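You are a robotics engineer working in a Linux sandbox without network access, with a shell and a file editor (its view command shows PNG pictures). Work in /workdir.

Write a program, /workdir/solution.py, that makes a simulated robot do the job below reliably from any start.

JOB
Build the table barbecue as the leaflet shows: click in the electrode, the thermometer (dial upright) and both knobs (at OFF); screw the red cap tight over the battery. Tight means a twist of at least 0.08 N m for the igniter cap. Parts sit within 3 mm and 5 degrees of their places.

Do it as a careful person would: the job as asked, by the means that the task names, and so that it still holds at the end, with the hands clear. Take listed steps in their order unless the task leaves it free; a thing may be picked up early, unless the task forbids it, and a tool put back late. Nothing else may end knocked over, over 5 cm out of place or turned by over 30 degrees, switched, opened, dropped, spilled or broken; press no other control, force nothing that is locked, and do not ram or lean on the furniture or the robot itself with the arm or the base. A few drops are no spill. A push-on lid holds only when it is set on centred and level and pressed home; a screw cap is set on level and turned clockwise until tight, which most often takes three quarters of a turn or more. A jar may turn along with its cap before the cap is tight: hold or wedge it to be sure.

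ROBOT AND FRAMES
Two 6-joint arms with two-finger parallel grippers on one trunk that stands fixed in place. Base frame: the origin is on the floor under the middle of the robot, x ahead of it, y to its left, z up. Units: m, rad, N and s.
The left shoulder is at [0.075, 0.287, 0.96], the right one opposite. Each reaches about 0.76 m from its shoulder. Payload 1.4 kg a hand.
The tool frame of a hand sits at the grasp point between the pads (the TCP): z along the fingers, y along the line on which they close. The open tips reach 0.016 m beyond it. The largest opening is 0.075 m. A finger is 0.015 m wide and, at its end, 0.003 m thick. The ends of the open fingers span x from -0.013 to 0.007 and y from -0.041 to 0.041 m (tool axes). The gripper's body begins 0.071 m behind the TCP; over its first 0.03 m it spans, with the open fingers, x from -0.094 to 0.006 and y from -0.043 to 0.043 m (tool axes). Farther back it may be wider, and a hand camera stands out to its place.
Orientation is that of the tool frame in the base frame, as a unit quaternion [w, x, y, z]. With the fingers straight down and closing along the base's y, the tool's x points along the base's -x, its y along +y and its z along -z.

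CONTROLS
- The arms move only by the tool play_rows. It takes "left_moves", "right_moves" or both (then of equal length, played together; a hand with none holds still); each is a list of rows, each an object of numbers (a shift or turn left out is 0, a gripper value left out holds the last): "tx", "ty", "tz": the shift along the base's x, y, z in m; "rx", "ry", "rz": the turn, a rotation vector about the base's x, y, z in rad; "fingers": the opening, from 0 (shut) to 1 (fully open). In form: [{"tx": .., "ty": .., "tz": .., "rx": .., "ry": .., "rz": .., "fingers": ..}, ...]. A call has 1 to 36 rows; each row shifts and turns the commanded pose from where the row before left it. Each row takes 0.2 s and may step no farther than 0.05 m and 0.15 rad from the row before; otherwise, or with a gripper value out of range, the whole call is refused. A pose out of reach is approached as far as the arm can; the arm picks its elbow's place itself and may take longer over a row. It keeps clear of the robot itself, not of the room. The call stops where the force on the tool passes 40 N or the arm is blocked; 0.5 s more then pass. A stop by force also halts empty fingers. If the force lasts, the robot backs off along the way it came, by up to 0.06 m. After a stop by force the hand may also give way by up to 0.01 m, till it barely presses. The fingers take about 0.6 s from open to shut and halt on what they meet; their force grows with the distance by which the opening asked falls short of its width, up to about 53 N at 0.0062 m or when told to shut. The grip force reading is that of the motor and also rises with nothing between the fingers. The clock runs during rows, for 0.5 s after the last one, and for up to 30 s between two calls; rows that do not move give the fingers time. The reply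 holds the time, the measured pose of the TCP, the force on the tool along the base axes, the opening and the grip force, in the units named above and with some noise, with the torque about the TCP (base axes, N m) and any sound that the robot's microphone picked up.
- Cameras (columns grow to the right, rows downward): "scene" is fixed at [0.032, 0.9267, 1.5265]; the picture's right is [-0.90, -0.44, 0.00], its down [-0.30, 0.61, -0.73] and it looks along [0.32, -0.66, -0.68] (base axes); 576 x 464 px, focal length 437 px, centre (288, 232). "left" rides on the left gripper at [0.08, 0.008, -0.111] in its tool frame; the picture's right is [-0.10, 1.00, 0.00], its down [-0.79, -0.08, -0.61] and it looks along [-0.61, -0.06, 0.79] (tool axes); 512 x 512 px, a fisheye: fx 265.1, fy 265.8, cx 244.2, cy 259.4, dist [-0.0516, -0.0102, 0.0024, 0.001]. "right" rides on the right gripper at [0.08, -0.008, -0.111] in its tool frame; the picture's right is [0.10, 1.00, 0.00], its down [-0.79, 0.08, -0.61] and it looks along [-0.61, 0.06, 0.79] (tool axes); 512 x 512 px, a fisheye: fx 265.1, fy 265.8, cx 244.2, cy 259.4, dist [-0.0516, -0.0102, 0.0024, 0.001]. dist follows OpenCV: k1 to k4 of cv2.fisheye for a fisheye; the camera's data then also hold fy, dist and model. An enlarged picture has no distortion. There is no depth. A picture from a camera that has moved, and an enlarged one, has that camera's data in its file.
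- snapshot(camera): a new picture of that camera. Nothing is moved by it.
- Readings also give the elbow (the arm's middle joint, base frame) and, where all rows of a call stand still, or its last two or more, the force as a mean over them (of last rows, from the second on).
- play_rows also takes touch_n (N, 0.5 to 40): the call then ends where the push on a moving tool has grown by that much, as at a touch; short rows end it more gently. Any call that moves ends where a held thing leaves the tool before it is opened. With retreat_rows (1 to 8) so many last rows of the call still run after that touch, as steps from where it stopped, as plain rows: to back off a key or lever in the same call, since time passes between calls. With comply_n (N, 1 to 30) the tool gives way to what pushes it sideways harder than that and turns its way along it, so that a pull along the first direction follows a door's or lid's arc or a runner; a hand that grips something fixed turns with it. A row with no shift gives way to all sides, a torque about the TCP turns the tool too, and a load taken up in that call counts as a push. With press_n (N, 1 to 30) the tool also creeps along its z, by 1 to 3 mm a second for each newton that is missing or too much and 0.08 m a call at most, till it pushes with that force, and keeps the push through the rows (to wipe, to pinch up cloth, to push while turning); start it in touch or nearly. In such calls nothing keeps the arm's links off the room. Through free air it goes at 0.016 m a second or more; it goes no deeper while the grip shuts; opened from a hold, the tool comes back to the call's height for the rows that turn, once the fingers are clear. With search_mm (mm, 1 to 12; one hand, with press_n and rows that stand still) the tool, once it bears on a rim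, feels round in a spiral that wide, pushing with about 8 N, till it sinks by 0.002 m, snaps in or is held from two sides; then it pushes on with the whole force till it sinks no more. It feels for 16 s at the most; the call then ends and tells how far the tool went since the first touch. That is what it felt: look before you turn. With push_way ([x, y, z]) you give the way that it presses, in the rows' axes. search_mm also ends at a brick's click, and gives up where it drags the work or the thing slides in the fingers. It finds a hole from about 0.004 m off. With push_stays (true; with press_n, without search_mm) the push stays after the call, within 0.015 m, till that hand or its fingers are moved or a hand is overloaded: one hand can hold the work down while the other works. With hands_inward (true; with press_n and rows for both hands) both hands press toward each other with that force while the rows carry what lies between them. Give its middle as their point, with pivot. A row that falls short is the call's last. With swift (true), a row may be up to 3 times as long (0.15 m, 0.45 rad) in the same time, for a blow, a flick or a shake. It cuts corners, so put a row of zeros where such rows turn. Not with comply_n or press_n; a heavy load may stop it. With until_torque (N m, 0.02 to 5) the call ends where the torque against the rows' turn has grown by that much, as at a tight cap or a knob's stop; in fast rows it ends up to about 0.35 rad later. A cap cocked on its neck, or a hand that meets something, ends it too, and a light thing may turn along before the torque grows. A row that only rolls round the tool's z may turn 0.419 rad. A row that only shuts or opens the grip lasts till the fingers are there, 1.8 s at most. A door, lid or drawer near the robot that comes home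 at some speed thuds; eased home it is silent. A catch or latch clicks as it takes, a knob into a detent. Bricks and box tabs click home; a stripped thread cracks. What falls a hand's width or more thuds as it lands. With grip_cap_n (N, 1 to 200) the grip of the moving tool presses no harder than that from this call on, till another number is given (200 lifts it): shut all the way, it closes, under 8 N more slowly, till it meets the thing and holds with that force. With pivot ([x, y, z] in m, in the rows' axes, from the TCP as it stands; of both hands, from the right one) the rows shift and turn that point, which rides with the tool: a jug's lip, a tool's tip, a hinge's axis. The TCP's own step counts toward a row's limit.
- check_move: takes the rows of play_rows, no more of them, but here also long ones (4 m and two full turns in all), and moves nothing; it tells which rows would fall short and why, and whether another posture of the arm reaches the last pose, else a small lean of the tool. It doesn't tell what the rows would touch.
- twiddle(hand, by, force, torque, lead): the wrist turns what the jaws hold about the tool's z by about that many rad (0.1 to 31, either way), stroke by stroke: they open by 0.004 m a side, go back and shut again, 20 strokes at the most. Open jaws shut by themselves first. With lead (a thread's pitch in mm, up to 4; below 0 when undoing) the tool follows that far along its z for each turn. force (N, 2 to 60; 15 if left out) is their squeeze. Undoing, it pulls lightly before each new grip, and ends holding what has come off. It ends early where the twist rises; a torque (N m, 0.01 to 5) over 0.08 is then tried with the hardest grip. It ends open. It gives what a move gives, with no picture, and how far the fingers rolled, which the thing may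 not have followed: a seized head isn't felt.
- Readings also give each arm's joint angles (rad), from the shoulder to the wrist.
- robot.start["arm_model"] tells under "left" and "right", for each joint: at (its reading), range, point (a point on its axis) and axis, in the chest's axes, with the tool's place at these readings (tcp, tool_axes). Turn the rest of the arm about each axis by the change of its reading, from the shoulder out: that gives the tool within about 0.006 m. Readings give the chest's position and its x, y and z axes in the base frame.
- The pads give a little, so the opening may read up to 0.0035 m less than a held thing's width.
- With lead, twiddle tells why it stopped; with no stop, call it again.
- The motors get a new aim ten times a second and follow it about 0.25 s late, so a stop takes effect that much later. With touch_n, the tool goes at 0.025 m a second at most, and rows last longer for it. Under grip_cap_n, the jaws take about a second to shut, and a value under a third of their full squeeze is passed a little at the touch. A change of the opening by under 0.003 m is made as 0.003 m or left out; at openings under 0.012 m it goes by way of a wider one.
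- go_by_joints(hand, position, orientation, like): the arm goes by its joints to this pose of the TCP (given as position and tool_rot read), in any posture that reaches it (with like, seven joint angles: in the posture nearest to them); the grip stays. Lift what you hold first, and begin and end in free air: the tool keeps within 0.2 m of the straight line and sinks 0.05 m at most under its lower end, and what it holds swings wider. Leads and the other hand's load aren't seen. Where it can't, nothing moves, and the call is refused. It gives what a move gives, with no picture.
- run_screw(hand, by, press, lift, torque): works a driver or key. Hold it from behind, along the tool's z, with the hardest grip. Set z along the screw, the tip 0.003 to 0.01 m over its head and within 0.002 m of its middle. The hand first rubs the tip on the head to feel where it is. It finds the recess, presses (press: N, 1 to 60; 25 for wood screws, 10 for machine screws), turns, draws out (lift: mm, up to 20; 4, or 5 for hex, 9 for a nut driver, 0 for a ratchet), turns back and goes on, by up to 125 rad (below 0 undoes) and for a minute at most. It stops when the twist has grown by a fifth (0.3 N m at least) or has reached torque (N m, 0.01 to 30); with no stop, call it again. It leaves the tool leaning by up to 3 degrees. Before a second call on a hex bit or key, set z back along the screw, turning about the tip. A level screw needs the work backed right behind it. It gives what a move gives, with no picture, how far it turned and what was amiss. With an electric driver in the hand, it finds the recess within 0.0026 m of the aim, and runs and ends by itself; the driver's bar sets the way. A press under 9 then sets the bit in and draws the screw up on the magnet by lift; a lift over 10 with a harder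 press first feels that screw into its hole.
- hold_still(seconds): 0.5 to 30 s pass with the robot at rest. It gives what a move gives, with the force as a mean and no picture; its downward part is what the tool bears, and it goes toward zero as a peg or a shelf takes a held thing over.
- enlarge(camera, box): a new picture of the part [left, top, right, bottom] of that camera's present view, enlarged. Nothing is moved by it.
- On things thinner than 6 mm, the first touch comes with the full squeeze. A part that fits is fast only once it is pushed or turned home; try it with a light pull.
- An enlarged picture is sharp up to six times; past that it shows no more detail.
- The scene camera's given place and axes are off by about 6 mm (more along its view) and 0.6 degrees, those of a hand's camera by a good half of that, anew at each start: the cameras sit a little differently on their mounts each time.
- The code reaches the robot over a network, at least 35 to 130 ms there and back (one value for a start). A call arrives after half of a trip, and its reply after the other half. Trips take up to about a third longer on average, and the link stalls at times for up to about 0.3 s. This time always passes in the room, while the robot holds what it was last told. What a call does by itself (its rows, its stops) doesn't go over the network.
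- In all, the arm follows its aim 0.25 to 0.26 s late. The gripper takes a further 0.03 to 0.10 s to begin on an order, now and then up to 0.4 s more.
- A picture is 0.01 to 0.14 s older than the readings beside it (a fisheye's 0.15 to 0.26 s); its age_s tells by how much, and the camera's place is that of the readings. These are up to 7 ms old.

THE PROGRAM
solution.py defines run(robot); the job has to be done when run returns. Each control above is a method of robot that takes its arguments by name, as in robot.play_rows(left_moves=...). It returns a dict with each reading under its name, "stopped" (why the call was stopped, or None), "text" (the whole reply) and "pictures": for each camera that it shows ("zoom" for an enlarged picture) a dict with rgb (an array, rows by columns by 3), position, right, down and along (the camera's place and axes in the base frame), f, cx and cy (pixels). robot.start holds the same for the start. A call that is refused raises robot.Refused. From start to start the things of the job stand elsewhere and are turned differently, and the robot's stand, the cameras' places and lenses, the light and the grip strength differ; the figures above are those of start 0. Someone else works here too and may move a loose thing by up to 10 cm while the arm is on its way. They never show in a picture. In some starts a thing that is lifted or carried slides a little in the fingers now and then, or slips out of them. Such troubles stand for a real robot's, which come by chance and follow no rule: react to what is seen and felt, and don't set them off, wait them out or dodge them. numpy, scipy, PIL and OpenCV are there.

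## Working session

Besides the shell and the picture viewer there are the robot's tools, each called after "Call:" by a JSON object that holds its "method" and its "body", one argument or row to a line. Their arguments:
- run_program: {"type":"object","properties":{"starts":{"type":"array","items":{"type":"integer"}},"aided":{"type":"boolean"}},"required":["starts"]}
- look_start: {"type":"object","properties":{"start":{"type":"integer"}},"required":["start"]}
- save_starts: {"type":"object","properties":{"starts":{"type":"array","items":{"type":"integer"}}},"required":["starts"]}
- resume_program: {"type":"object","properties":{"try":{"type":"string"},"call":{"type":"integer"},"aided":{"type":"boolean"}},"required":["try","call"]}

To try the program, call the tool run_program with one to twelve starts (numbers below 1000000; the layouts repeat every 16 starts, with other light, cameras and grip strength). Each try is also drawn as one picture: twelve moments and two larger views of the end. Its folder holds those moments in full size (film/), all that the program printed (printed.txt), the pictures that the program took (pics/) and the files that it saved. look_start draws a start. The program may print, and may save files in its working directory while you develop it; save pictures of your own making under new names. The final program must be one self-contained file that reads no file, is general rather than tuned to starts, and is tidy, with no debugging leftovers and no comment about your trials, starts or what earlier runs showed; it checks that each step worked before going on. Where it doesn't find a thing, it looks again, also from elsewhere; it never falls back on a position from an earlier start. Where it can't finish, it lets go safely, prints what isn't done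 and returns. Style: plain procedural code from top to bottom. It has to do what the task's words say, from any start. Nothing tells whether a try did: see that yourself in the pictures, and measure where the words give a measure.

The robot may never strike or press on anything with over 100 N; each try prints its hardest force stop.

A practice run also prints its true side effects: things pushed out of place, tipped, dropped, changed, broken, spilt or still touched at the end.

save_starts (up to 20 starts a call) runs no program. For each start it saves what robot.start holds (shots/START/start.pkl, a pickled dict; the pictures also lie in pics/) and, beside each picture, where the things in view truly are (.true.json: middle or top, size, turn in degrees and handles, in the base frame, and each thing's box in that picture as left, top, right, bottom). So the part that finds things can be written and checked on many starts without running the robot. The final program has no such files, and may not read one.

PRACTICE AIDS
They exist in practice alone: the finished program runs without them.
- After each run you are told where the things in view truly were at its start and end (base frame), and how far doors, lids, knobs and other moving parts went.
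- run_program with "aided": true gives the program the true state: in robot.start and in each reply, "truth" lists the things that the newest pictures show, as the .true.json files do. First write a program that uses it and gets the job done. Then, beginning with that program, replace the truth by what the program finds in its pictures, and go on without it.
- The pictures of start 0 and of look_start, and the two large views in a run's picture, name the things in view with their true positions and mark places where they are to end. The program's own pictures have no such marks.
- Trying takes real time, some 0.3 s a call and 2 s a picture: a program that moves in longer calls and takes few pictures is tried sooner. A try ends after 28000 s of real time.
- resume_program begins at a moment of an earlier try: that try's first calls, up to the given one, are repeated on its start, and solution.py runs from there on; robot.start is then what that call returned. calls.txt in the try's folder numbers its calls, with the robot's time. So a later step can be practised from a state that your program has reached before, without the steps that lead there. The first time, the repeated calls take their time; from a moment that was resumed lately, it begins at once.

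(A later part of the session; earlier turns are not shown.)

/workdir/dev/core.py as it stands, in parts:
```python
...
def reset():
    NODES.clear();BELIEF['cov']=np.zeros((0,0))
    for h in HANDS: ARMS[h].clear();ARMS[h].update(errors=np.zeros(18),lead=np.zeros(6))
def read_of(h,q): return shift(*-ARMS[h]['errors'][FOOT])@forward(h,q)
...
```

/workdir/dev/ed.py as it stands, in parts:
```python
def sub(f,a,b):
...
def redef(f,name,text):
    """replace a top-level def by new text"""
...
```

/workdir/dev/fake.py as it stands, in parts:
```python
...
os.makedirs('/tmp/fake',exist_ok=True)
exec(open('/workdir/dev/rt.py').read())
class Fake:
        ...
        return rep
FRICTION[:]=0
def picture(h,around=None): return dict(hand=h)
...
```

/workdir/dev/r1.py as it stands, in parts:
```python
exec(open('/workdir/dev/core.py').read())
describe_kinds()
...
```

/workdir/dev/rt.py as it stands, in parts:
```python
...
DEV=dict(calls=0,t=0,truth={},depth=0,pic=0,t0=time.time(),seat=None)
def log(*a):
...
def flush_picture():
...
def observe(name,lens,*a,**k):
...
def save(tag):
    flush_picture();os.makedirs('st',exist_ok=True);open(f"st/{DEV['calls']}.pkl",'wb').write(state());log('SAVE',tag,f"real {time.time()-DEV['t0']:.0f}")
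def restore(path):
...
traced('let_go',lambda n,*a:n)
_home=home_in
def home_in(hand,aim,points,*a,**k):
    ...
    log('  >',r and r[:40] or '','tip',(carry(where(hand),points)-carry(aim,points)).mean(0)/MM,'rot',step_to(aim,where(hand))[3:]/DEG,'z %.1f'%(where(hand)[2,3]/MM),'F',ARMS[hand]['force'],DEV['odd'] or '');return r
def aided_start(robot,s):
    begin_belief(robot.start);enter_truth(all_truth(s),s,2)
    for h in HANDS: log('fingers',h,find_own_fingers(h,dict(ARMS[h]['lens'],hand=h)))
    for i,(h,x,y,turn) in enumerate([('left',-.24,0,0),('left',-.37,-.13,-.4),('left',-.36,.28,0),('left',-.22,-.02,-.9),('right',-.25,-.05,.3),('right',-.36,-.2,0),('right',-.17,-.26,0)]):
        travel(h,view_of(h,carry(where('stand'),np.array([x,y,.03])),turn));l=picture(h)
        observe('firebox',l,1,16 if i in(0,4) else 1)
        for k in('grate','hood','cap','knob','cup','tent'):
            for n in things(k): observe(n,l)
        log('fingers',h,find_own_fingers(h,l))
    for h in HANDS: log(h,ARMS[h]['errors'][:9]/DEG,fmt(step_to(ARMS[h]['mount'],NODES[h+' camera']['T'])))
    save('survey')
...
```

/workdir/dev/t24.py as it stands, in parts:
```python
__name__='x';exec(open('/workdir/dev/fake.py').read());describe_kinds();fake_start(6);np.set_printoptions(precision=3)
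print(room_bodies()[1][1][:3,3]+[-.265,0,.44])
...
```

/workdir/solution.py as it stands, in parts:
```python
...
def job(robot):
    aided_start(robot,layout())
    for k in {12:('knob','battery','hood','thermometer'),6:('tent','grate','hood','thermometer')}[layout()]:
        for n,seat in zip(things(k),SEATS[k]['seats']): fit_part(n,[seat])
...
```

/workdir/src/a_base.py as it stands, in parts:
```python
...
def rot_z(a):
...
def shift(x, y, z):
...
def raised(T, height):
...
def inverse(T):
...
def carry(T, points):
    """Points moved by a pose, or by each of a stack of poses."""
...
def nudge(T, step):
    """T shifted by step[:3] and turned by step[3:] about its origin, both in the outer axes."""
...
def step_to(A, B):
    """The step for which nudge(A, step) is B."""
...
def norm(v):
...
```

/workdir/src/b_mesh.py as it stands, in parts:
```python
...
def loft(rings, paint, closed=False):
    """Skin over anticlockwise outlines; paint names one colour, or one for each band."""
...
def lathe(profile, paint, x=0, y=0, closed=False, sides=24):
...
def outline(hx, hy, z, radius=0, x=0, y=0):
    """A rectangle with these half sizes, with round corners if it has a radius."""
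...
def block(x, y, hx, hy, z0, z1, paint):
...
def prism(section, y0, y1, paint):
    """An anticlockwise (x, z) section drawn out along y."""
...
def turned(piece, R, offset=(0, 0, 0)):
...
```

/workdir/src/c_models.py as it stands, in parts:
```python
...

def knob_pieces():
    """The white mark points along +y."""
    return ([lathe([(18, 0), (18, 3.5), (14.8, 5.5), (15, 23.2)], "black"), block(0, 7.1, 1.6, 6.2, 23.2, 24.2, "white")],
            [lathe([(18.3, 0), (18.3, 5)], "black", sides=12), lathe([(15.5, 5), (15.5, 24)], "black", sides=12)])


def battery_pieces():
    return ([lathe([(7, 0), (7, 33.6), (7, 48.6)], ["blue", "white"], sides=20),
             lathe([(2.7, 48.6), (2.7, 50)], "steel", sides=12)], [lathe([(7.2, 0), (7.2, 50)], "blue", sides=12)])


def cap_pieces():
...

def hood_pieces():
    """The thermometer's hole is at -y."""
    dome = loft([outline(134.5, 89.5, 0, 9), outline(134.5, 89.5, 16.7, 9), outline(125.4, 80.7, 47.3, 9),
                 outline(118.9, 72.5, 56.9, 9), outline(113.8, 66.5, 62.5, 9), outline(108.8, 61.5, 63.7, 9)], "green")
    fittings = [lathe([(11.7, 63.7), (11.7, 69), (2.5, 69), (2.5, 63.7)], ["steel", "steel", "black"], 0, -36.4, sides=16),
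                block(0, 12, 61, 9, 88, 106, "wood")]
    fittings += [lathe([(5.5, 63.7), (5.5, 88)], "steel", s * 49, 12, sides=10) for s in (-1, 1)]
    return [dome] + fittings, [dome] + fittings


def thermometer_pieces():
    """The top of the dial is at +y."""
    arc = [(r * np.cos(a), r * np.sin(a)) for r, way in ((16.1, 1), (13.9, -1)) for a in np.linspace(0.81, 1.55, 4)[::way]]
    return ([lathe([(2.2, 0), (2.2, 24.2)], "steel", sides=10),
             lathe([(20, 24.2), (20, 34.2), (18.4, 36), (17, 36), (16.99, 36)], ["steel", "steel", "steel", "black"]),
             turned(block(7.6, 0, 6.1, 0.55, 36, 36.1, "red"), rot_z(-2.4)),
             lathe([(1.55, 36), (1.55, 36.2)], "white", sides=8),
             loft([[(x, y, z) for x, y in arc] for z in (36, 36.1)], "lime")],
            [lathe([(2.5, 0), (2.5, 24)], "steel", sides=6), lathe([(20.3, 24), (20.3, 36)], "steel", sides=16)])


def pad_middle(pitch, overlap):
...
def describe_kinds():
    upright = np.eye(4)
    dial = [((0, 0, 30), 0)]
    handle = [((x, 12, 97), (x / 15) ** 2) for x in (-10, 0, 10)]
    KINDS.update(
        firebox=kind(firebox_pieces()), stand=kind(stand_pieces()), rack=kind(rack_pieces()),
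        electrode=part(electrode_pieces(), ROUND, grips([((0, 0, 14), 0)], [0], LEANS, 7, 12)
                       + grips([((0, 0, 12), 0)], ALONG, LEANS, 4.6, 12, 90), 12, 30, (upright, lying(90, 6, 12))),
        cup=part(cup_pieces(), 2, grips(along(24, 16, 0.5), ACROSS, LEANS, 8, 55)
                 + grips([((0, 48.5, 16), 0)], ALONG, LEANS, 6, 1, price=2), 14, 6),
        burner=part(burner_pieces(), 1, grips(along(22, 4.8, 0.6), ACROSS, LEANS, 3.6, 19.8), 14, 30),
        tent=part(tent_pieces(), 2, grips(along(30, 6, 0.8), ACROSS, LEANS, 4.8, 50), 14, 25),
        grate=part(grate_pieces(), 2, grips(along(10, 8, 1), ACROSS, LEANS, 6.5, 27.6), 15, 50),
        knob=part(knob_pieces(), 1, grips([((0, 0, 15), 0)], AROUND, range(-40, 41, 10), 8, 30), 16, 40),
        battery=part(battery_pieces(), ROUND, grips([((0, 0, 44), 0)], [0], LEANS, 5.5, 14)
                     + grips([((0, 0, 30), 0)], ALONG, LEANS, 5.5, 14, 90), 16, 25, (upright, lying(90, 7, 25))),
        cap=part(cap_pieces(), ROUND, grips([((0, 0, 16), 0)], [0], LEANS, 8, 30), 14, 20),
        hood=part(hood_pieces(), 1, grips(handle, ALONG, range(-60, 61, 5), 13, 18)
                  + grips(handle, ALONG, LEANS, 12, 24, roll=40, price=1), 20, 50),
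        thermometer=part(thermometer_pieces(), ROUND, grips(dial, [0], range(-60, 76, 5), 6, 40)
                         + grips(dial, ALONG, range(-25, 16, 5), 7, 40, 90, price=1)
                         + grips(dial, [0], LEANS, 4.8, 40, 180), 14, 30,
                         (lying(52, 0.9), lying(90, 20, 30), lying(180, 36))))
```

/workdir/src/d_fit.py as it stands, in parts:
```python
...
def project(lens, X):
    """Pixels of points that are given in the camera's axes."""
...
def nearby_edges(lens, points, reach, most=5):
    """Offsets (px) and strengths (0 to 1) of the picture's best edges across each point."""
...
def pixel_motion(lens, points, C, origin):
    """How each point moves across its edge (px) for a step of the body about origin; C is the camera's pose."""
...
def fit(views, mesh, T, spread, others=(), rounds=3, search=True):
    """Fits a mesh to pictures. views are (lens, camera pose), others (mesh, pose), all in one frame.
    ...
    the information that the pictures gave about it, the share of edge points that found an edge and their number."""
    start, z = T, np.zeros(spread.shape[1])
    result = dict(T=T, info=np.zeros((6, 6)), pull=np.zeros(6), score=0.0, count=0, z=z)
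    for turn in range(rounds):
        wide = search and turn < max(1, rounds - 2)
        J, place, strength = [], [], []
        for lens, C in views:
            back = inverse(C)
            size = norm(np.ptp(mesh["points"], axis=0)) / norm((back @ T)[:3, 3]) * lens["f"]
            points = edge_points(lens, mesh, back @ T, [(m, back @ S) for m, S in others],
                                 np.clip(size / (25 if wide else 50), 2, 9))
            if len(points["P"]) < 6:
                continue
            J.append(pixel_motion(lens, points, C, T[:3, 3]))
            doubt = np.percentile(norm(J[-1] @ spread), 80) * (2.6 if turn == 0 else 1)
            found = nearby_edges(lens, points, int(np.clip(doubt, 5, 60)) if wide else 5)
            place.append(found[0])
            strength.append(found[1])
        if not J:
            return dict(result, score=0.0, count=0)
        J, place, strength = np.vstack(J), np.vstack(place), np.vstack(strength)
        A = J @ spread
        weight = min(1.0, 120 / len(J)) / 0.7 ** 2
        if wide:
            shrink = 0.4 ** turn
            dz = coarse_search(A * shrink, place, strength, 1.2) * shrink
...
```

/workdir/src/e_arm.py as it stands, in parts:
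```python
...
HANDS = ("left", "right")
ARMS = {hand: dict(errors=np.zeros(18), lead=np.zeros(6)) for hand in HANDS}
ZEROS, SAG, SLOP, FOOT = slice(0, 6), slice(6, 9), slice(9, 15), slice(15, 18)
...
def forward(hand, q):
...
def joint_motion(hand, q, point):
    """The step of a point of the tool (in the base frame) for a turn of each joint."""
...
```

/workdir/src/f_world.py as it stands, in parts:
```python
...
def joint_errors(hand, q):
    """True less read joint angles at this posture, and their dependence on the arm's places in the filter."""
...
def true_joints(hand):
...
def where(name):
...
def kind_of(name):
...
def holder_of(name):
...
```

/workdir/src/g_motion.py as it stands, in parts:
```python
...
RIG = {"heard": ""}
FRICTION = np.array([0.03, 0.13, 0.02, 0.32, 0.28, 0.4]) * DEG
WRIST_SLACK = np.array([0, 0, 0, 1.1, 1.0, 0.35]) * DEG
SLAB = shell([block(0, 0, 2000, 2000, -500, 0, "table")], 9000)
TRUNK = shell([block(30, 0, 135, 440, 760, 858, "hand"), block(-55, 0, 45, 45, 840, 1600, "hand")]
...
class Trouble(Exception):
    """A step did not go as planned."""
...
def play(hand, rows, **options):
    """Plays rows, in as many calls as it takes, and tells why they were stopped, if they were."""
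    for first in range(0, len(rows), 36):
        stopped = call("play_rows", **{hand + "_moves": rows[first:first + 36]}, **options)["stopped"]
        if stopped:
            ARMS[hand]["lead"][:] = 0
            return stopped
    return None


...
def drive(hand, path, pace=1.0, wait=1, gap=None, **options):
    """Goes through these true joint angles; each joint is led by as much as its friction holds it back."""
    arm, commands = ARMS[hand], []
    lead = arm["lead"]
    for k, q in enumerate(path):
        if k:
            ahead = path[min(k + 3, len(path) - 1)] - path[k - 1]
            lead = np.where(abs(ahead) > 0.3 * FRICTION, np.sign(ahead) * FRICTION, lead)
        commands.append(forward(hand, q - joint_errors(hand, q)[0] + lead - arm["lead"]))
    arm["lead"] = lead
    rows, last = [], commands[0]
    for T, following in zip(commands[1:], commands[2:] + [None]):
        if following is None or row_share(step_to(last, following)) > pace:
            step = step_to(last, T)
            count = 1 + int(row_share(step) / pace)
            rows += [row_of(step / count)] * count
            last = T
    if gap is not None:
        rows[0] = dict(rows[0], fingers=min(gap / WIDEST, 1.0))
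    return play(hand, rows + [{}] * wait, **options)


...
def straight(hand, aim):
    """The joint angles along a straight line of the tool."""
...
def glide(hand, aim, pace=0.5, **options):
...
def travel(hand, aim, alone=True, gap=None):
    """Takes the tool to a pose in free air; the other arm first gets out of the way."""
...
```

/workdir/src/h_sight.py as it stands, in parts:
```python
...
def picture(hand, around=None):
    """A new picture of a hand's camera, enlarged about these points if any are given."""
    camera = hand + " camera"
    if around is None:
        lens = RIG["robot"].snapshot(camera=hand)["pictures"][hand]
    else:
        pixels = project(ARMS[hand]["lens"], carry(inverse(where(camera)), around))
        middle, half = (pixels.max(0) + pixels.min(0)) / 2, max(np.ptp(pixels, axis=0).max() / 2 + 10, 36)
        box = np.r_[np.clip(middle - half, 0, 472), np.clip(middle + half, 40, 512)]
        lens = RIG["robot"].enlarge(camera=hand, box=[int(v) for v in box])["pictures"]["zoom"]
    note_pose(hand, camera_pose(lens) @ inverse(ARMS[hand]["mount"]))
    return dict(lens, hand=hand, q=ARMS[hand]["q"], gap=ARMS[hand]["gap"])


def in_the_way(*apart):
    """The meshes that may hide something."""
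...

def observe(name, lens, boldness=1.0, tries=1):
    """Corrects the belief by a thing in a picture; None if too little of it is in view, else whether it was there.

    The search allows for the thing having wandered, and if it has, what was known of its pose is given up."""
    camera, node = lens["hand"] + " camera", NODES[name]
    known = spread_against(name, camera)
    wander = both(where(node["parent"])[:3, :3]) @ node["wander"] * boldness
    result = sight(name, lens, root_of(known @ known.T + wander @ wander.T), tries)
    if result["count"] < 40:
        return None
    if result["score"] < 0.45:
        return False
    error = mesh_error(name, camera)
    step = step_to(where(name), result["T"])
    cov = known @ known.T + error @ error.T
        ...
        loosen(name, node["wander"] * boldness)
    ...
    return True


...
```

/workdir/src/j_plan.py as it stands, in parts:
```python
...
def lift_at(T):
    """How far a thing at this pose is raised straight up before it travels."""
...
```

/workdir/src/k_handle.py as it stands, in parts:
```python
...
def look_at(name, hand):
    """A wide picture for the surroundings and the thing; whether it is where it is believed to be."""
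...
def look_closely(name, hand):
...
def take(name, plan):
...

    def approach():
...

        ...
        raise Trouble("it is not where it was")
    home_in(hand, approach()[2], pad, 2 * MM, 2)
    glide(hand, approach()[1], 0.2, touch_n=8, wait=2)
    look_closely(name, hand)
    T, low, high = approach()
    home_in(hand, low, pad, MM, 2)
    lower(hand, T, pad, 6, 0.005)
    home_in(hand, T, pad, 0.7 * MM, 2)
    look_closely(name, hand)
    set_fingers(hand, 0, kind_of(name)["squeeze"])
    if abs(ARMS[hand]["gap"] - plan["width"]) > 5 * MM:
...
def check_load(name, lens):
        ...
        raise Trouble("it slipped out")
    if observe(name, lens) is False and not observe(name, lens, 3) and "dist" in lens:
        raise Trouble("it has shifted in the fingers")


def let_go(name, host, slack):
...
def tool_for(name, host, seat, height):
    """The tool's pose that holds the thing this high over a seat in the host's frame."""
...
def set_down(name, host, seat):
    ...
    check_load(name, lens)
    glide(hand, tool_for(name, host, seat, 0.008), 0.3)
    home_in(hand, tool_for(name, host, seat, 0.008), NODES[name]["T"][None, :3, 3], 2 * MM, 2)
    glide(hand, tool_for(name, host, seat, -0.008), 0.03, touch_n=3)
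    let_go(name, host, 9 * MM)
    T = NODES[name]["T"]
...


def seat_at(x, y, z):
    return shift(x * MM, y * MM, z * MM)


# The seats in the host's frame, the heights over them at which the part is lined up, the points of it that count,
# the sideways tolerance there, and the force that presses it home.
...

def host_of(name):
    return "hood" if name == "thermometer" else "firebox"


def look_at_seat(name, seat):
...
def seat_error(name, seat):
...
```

```bash
cd /workdir && python - <<'E'
exec(open('/workdir/dev/ed.py').read())
# ---- models
redef('src/c_models.py','knob_pieces','''
def knob_pieces():
    """The white mark points along +y."""
    return ([lathe([(18, 0), (18, 4.5), (14.6, 5.5), (15, 21.9)], "black", sides=32),
             block(0, 7, 1.8, 6.1, 23.6, 23.7, "white")], [lathe([(18, 0), (18, 24)], "black", sides=12)])
''')
sub('src/c_models.py','range(-40, 41, 10), 8, 30), 16, 40)','range(-40, 41, 10), 8, 34), 14, 50)')
redef('src/c_models.py','battery_pieces','''
def battery_pieces():
    return ([lathe([(7.1, 0), (7.1, 33.6), (7.1, 48.5)], ["blue", "steel"]),
             lathe([(2.75, 48.5), (2.75, 50.2)], "steel", sides=12)], [lathe([(7.3, 0), (7.3, 50)], "blue", sides=12)])
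''')
redef('src/c_models.py','hood_pieces','''
def hood_pieces():
    """The thermometer's hole is at -y."""
    bends = np.radians([0, 15, 30, 45, 60, 72, 82, 89.9])
    dome = loft([outline(100.4 + 34.1 * np.cos(t) ** 0.8, 54.4 + 34.8 * np.cos(t) ** 0.8, 63.4 * np.sin(t) ** 0.9, 9 + 12 * t)
                 for t in bends], "green")
    grommet = lathe([(12.2, 63.4), (12.2, 67.7), (11.4, 68.8), (5, 68.8), (2.8, 66.5), (2.79, 66.5)],
                    ["green", "steel", "steel", "steel", "black"], 0, -38)
    handle = turned(prism([p[:2] for p in outline(9.8, 7.6, 0, 2, 12.4, 97.8)], -60.3, 60.3, "wood"), rot_z(np.pi / 2))
    posts = [lathe([(5, 63.4), (5, 90.2)], "steel", s * 48, 12.4, sides=12) for s in (-1, 1)]
    rough = loft([outline(135, 89.5, 0), outline(133, 88, 25), outline(122, 76, 54), outline(108, 62, 64)], "green")
    return [dome, grommet, handle] + posts, [rough, block(0, -38, 12, 12, 63, 69, "steel"), block(0, 12.4, 60.5, 10, 90, 106, "wood")] + posts
''')
redef('src/c_models.py','thermometer_pieces','''
def thermometer_pieces():
    """The top of the dial is at +y."""
    arc = [(r * np.cos(a), r * np.sin(a)) for r, way in ((16.15, 1), (13.85, -1)) for a in np.linspace(0.79, 1.49, 4)[::way]]
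    return ([lathe([(0.5, -0.8), (2.55, 3.2), (2.55, 24.25)], "steel", sides=12),
             lathe([(20, 24.25), (20, 34.25), (18.6, 36), (16.9, 36), (16.89, 36)], ["steel"] * 3 + ["black"], sides=32),
             turned(block(7.6, 0, 6.1, 0.6, 36, 36.1, "red"), rot_z(-2.4)),
             lathe([(1.5, 36), (1.5, 36.15)], "white", sides=8),
             loft([[(x, y, z) for x, y in arc] for z in (36, 36.05)], "lime")],
            [lathe([(2.5, 0), (2.5, 24)], "steel", sides=6), lathe([(20.3, 24), (20.3, 36)], "steel", sides=16)])
''')
sub('src/c_models.py','handle = [((x, 12, 97)','handle = [((x, 12.4, 98)')
sub('src/c_models.py','range(-60, 61, 5), 13, 18)','range(-60, 61, 5), 12, 19.6)')
# ---- fit: grain
sub('src/d_fit.py','''            size = norm(np.ptp(mesh["points"], axis=0)) / norm((back @ T)[:3, 3]) * lens["f"]
''','''            scale = lens["f"] / norm((back @ T)[:3, 3])
            size = norm(np.ptp(mesh["points"], axis=0)) * scale
            grain = max(1, 0.12 * MM * scale + 0.0005 * size)
''')
sub('src/d_fit.py','''            J.append(pixel_motion(lens, points, C, T[:3, 3]))
            doubt = np.percentile(norm(J[-1] @ spread), 80) * (2.6 if turn == 0 else 1)
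            found = nearby_edges(lens, points, int(np.clip(doubt, 5, 60)) if wide else 5)
            place.append(found[0])
''','''            J.append(pixel_motion(lens, points, C, T[:3, 3]) / grain)
            reach = np.percentile(norm(J[-1] @ spread), 80) * (2.6 if turn == 0 else 1)
            found = nearby_edges(lens, points, int(np.clip(reach * wide, 5, 50) * grain))
            place.append(found[0] / grain)
''')
redef('src/h_sight.py','sight','''
def sight(name, lens, spread, tries, enough=0.58):
    """Fits a thing to a picture, from the believed pose and then from others about it, without changing the belief."""
    views, T, others = [(lens, where(lens["hand"] + " camera"))], where(name), in_the_way(name)
    best = first = fit(views, kind_of(name)["mesh"], T, spread, others, 4)
    for step in np.random.default_rng(0).standard_normal((tries - 1, 6)) @ spread.T:
        if best["score"] > enough or first["count"] < 40:
            break
        result = fit(views, kind_of(name)["mesh"], nudge(T, step), spread * 0.7, others, 4)
        if result["score"] > best["score"] + 0.01 and result["count"] > 0.6 * first["count"]:
            best = result
    return best
''')
sub('src/h_sight.py','boldness=1.0, tries=1):','boldness=1.0, tries=5):')
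sub('src/h_sight.py','wander @ wander.T), tries)','wander @ wander.T), tries, 0.58 if tries < 10 else 1)')
sub('src/h_sight.py','''    if around is None:
        lens = RIG["robot"].snapshot(camera=hand)["pictures"][hand]
    else:
        pixels = project(ARMS[hand]["lens"], carry(inverse(where(camera)), around))
        middle, half = (pixels.max(0) + pixels.min(0)) / 2, max(np.ptp(pixels, axis=0).max() / 2 + 10, 36)
''','''    pixels = project(ARMS[hand]["lens"], carry(inverse(where(camera)), around if around is not None else np.zeros((1, 3))))
    middle, half = (pixels.max(0) + pixels.min(0)) / 2, max(np.ptp(pixels, axis=0).max() / 2 + 10, 45)
    if around is None or half > 150:
        lens = RIG["robot"].snapshot(camera=hand)["pictures"][hand]
    else:
''')
# ---- servo
sub('src/g_motion.py','FRICTION = np.array([0.03, 0.13, 0.02, 0.32, 0.28, 0.4]) * DEG\nWRIST_SLACK = np.array([0, 0, 0, 1.1, 1.0, 0.35]) * DEG\n','')
sub('src/e_arm.py','ARMS = {hand: dict(errors=np.zeros(18), lead=np.zeros(6)) for hand in HANDS}','FRICTION = np.array([0.025, 0.2, 0.06, 0.5, 0.42, 0.45]) * DEG\nARMS = {hand: dict(errors=np.zeros(18), heading=np.zeros(6), friction=FRICTION) for hand in HANDS}')
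sub('src/g_motion.py','ARMS[hand]["lead"][:] = 0','ARMS[hand]["heading"] = np.zeros(6)')
sub('src/g_motion.py','''    lead = arm["lead"]
''','''    heading, before = arm["heading"], arm["heading"]
''')
sub('src/g_motion.py','''            lead = np.where(abs(ahead) > 0.3 * FRICTION, np.sign(ahead) * FRICTION, lead)
        commands.append(forward(hand, q - joint_errors(hand, q)[0] + lead - arm["lead"]))
    arm["lead"] = lead
''','''            heading = np.where(abs(ahead) > 0.3 * FRICTION, np.sign(ahead), heading)
        commands.append(forward(hand, q - joint_errors(hand, q)[0] + (heading - before) * arm["friction"]))
    arm["heading"] = heading
''')
redef('src/g_motion.py','miss_of','''
def offset_to(hand, aim, points):
    """The shift that takes the middle of these points of the tool to where the aim puts it."""
    return (carry(aim, points) - carry(where(hand), points)).mean(0)
''')
redef('src/g_motion.py','correct','''
def shove(hand, points, move, wrist=(0, 0, 0)):
    """A short move of these points of the tool by the three big joints, while the wrist's joints turn as given.

    What a joint falls short by when it turns back teaches its friction."""
    arm, q = ARMS[hand], true_joints(hand)
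    J = joint_motion(hand, q, carry(where(hand), points).mean(0))[:3]
    step = np.r_[np.linalg.solve(J[:, :3], move - J[:, 3:] @ wrist), wrist]
    heading, before, force = arm["heading"], arm["encoders"], arm["force"]
    drive(hand, [q, q + step], 0.4, 2)
    if norm(arm["force"] - force) < 6:
        short = (step - arm["encoders"] + before) * arm["heading"] * (arm["heading"] * heading < 0)
        arm["friction"] = np.clip(arm["friction"] + 0.2 * short, 0.2 * FRICTION, 3 * FRICTION)


def wrist_turns(hand, aim, lean, twist):
    """What the wrist's joints have to turn by, leaving out what is within this lean, or this twist about the vertical."""
    q = true_joints(hand)
    step = straight(hand, aim)[-1] - q
    left = np.r_[0, 0, 0, np.where(abs(step[3:5]) < lean * np.array([1, 0.6]), step[3:5], 0), 0]
    about_vertical = joint_motion(hand, q, aim[:3, 3])[5]
    if abs(about_vertical[5]) > 0.4:
        step[5] += about_vertical @ left / about_vertical[5]
    return (step - left)[3:] * (1, 1, abs(step[5]) > twist)
''')
redef('src/g_motion.py','home_in','''
def home_in(hand, aim, points, tolerance, lean=2 * DEG, twist=1.5 * DEG, tries=6):
    """Small corrections until the tool is at the aim; tells whether it was there already. Height counts less."""
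    for turn in range(tries):
        move, wrist = offset_to(hand, aim, points), wrist_turns(hand, aim, lean, twist)
        if norm(move * (1, 1, 0.35)) < tolerance and not wrist.any():
            return turn == 0
        shove(hand, points, move * np.interp(norm(move), (MM, 4 * MM), (0.7, 0.95)), 0.9 * wrist)
    return False
''')
redef('src/g_motion.py','lower','''
def lower(hand, aim, points, stride=0.0025):
    """Goes down in short strides that also take out the drift, till it is at the aim or comes to rest on something."""
    arm, stalls, behind, spent = ARMS[hand], 0, 0.0, np.zeros(2)
    free = arm["force"][2] + 3
    while stalls < 2 and arm["force"][2] < free + 4:
        move = offset_to(hand, aim, points)
        if move[2] > -0.7 * MM:
            return
        down = min(stride, 0.5 * MM - move[2])
        aside = (np.clip(spent + 0.6 * move[:2], -3 * MM, 3 * MM) - spent) * (stalls == 0)
        spent += aside
        level = raised(aim, -move[2] - down)
        wrist = wrist_turns(hand, level, 3 * DEG, 2 * DEG)
        bend = (straight(hand, level)[-1] - true_joints(hand))[3]
        if not wrist[0] and bend * arm["heading"][3] > 0:
            wrist[0] = np.clip(bend, -4.5 * down, 4.5 * down)
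        shove(hand, points, np.r_[aside, -down], wrist)
        sunk = offset_to(hand, aim, points)[2] - move[2]
        stalls = stalls + 1 if sunk < 0.4 * down else 0
        behind = max(behind + down - sunk, 0) * (sunk < 0.8 * down)
        if not behind:
            free = arm["force"][2]
    if behind > 2 * MM:
        shove(hand, points, (behind - 2 * MM) * UP)
''')
# ---- handling
sub('src/k_handle.py','''    home_in(hand, approach()[2], pad, 2 * MM, 2)
    glide(hand, approach()[1], 0.2, touch_n=8, wait=2)
    look_closely(name, hand)
    T, low, high = approach()
    home_in(hand, low, pad, MM, 2)
    lower(hand, T, pad, 6, 0.005)
    home_in(hand, T, pad, 0.7 * MM, 2)
    look_closely(name, hand)
''','''    home_in(hand, approach()[2], pad, 2.5 * MM, tries=3)
    glide(hand, approach()[1], 0.2, wait=2)
    look_closely(name, hand)
    T, low, high = approach()
    home_in(hand, low, pad, 1.2 * MM, 3 * DEG, 2 * DEG, 3)
    lower(hand, T, pad, 0.004)
''')
sub('src/k_handle.py','''    glide(hand, tool_for(name, host, seat, 0.008), 0.3)
    home_in(hand, tool_for(name, host, seat, 0.008), NODES[name]["T"][None, :3, 3], 2 * MM, 2)
    glide(hand, tool_for(name, host, seat, -0.008), 0.03, touch_n=3)
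''','''    foot = NODES[name]["T"][None, :3, 3]
    home_in(hand, tool_for(name, host, seat, 0.03), foot, 3 * MM, tries=2)
    glide(hand, tool_for(name, host, seat, 0.007), 0.2, wait=2)
    lower(hand, tool_for(name, host, seat, -0.008), foot, 0.002)
''')
s=open('src/k_handle.py').read();i=s.index('# The seats in the host');j=s.index('def host_of')
s=s[:i]+'''def seating(places, gate, home, twist, press=0, depth=-4):
    """Where a part goes in its host's frame (mm); the height over that at which it is lined up, the height under which
    it has found its way in and the height to aim at; how exactly it has to be turned; the force that clicks it home."""
    return dict(seats=[shift(*np.array(place) * MM) for place in places], gate=gate * MM, home=home * MM,
                depth=depth * MM, twist=twist * DEG, press=press)


SEATS = {
    "electrode": seating([(-52, 0, 39.3)], 13.5, 5.5, 3, 20),
    "cup": seating([(0, 1.1, 29.5)], 12, 4, 0.7),
    "burner": seating([(80, 0, 41), (-80, 0, 41)], 14, 4, 0.5),
    "tent": seating([(0, 0, 72), (80, 0, 72), (-80, 0, 72)], 29, 4, 0.5),
    "grate": seating([(-63, 0, 97.5), (63, 0, 97.5)], 24, 4, 0.4),
    "knob": seating([(-80, -122, 95.5), (80, -122, 95.5)], 17.5, 7, 0.8, 20),
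    "battery": seating([(0, -122, 62)], 41.5, 25, 3, depth=3),
    "cap": seating([(0, -122, 92)], 24, 12, 3),
    "hood": seating([(0, 0, 108)], 15, 4, 0.5),
    "thermometer": seating([(0, -38, 45)], 28, 20, 1, 20),
}
PROBES = MM * np.array([(0, 0), (0, 0), (1.3, 0), (-1.3, 0), (0, 1.3), (0, -1.3), (2.5, 0), (-2.5, 0)])


'''+s[j:]
s=s.replace('''def seat_at(x, y, z):
    return shift(x * MM, y * MM, z * MM)


''','')
open('src/k_handle.py','w').write(s)
redef('src/k_handle.py','line_up','''
def line_up(name, seat, height, tolerance, lean):
    """Looks and corrects in turn until the held part is over its seat."""
    hand, twist = holder_of(name), SEATS[NODES[name]["kind"]]["twist"]
    for _ in range(2):
        look_at_seat(name, seat)
        if home_in(hand, tool_for(name, host_of(name), seat, height), NODES[name]["T"][None, :3, 3], tolerance, lean, twist):
            return
''')
redef('src/k_handle.py','put_in','''
def feed_in(name, seat):
    """Lowers the held part into its seat; where it comes to rest on a rim, it is lifted and tried a little aside."""
    hand, host, rule = holder_of(name), host_of(name), SEATS[NODES[name]["kind"]]
    lift = max(lift_at(where(host) @ seat), rule["gate"] + 0.008)
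    travel(hand, tool_for(name, host, seat, lift))
    line_up(name, seat, lift, 2 * MM, 1.2 * DEG)
    glide(hand, tool_for(name, host, seat, rule["gate"] + MM), 0.2, wait=2)
    across = (inverse(where(host)) @ where(hand))[:2, 1]
    for ahead, aside in PROBES:
        tried = shift(*aside * across + ahead * across[::-1] * (1, -1), 0) @ seat
        line_up(name, tried, rule["gate"], 0.65 * MM, 2.5 * DEG)
        foot = NODES[name]["T"][None, :3, 3]
        lower(hand, tool_for(name, host, tried, rule["depth"]), foot)
        look_at_seat(name, seat)
        height = seat_error(name, seat)[2]
        if height < rule["home"]:
            return
        if height < rule["gate"] - 7 * MM:
            glide(hand, raised(where(hand), rule["gate"] + 5 * MM - height), 0.1)
            glide(hand, tool_for(name, host, seat, rule["gate"] + MM), 0.1)
        else:
            shove(hand, foot, max(rule["gate"] - height, 3 * MM) * UP)
    raise Trouble("it does not go in")


def press_home(name, seat):
    hand, force = holder_of(name), SEATS[NODES[name]["kind"]]["press"]
    for push in (force, 1.5 * force):
        RIG["heard"] = ""
        play(hand, [{}] * 15, press_n=push, push_way=[0, 0, -1])
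        play(hand, [{}] * 6, press_n=1, push_way=[0, 0, -1])
        look_at_seat(name, seat)
        if "snap" in RIG["heard"]:
            return
    raise Trouble("it does not click")


def put_in(name, seat):
    hand = holder_of(name)
    feed_in(name, seat)
    if SEATS[NODES[name]["kind"]]["press"]:
        press_home(name, seat)
    let_go(name, host_of(name), 7 * MM)
    look_at(name, hand)
    look_closely(name, hand)
''')
sub('src/k_handle.py','''    if observe(name, lens) is False and not observe(name, lens, 3) and "dist" in lens:''','''    if observe(name, lens) is False and not observe(name, lens, 3):''')
# ---- harness
s=open('dev/rt.py').read();i=s.index('_home=home_in');j=s.index('def aided_start')
s=s[:i]+'''def _wrap_aim(name):
    f=globals()[name]
    def w(hand,aim,points,*a,**k):
        old=DEV.get('aim');DEV['aim']=aim;c=DEV['calls'];b=offset_to(hand,aim,points);DEV['depth']+=2
        try: r=f(hand,aim,points,*a,**k)
        finally: DEV['depth']-=2;DEV['aim']=old
        log(name,DEV['calls']-c,'calls',-b/MM,'->',-offset_to(hand,aim,points)/MM,'rot',step_to(aim,where(hand))[3:]/DEG);return r
    globals()[name]=w
_wrap_aim('home_in');_wrap_aim('lower')
_shove=shove
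def shove(hand,points,move,wrist=(0,0,0)):
    DEV['quiet']=True;p=carry(where(hand),points).mean(0);_shove(hand,points,move,wrist);DEV['quiet']=False;aim=DEV.get('aim')
    log('>',move/MM,*(['w',np.array(wrist)/DEG] if any(wrist) else []),'did',(carry(where(hand),points).mean(0)-p)/MM,*(['at',-offset_to(hand,aim,points)/MM] if aim is not None else []),'F',ARMS[hand]['force'],DEV['odd'] or '')
'''+s[j:]
s=s.replace("    flush_picture();os.makedirs('st',exist_ok=True)","    log('friction',*[ARMS[h]['friction']/DEG*10 for h in HANDS]);flush_picture();os.makedirs('st',exist_ok=True)").replace("16 if i in(0,4) else 1","16 if i in(0,4) else 5")
open('dev/rt.py','w').write(s)
sub('dev/core.py','lead=np.zeros(6))','heading=np.zeros(6),friction=FRICTION)')
sub('dev/fake.py','FRICTION[:]=0','FRICTION[:]=1e-9')
E
sed -i "s/('knob','battery','hood','thermometer'),6:('tent','grate','hood','thermometer')/('knob','battery','cap'),6:('electrode','cup','grate','hood','thermometer')/" solution.py; python dev/fake.py 12 knob battery cap
```

```text
12 knob 1:l **it does not click** knob 2:l **no free way** bat:r cap:l robot 105s
```

```bash
cd /workdir && wc -l src/*.py dev/*.py && cat solution.py
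```

```text
   108 src/a_base.py
   109 src/b_mesh.py
   223 src/c_models.py
   201 src/d_fit.py
    84 src/e_arm.py
   219 src/f_world.py
   251 src/g_motion.py
    89 src/h_sight.py
   144 src/j_plan.py
   229 src/k_handle.py
    25 dev/ba0.py
    29 dev/cal.py
    84 dev/core.py
     8 dev/ed.py
    40 dev/fake.py
    70 dev/k0.py
   105 dev/models.py
    28 dev/r1.py
    27 dev/r2.py
   113 dev/rt.py
     8 dev/show.py
    18 dev/sv.py
    12 dev/t1.py
    23 dev/t10.py
     7 dev/t11.py
    20 dev/t12.py
    27 dev/t13.py
     5 dev/t14.py
    13 dev/t15.py
     5 dev/t16.py
     8 dev/t17.py
    21 dev/t18.py
     6 dev/t19.py
    18 dev/t2.py
    19 dev/t20.py
    20 dev/t21.py
    19 dev/t22.py
    10 dev/t23.py
     6 dev/t24.py
    11 dev/t25.py
    24 dev/t3.py
    33 dev/t4.py
     3 dev/t5.py
    34 dev/t6.py
    26 dev/t7.py
    22 dev/t8.py
    17 dev/t9.py
    21 dev/truth.py
    18 dev/xs.py
    20 dev/xs2.py
  2680 total
exec(open('/workdir/dev/rt.py').read())
def job(robot):
    aided_start(robot,layout())
    for k in {12:('knob','battery','cap'),6:('electrode','cup','grate','hood','thermometer')}[layout()]:
        for n,seat in zip(things(k),SEATS[k]['seats']): fit_part(n,[seat])
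def run(robot): dev_run(robot,job)
```

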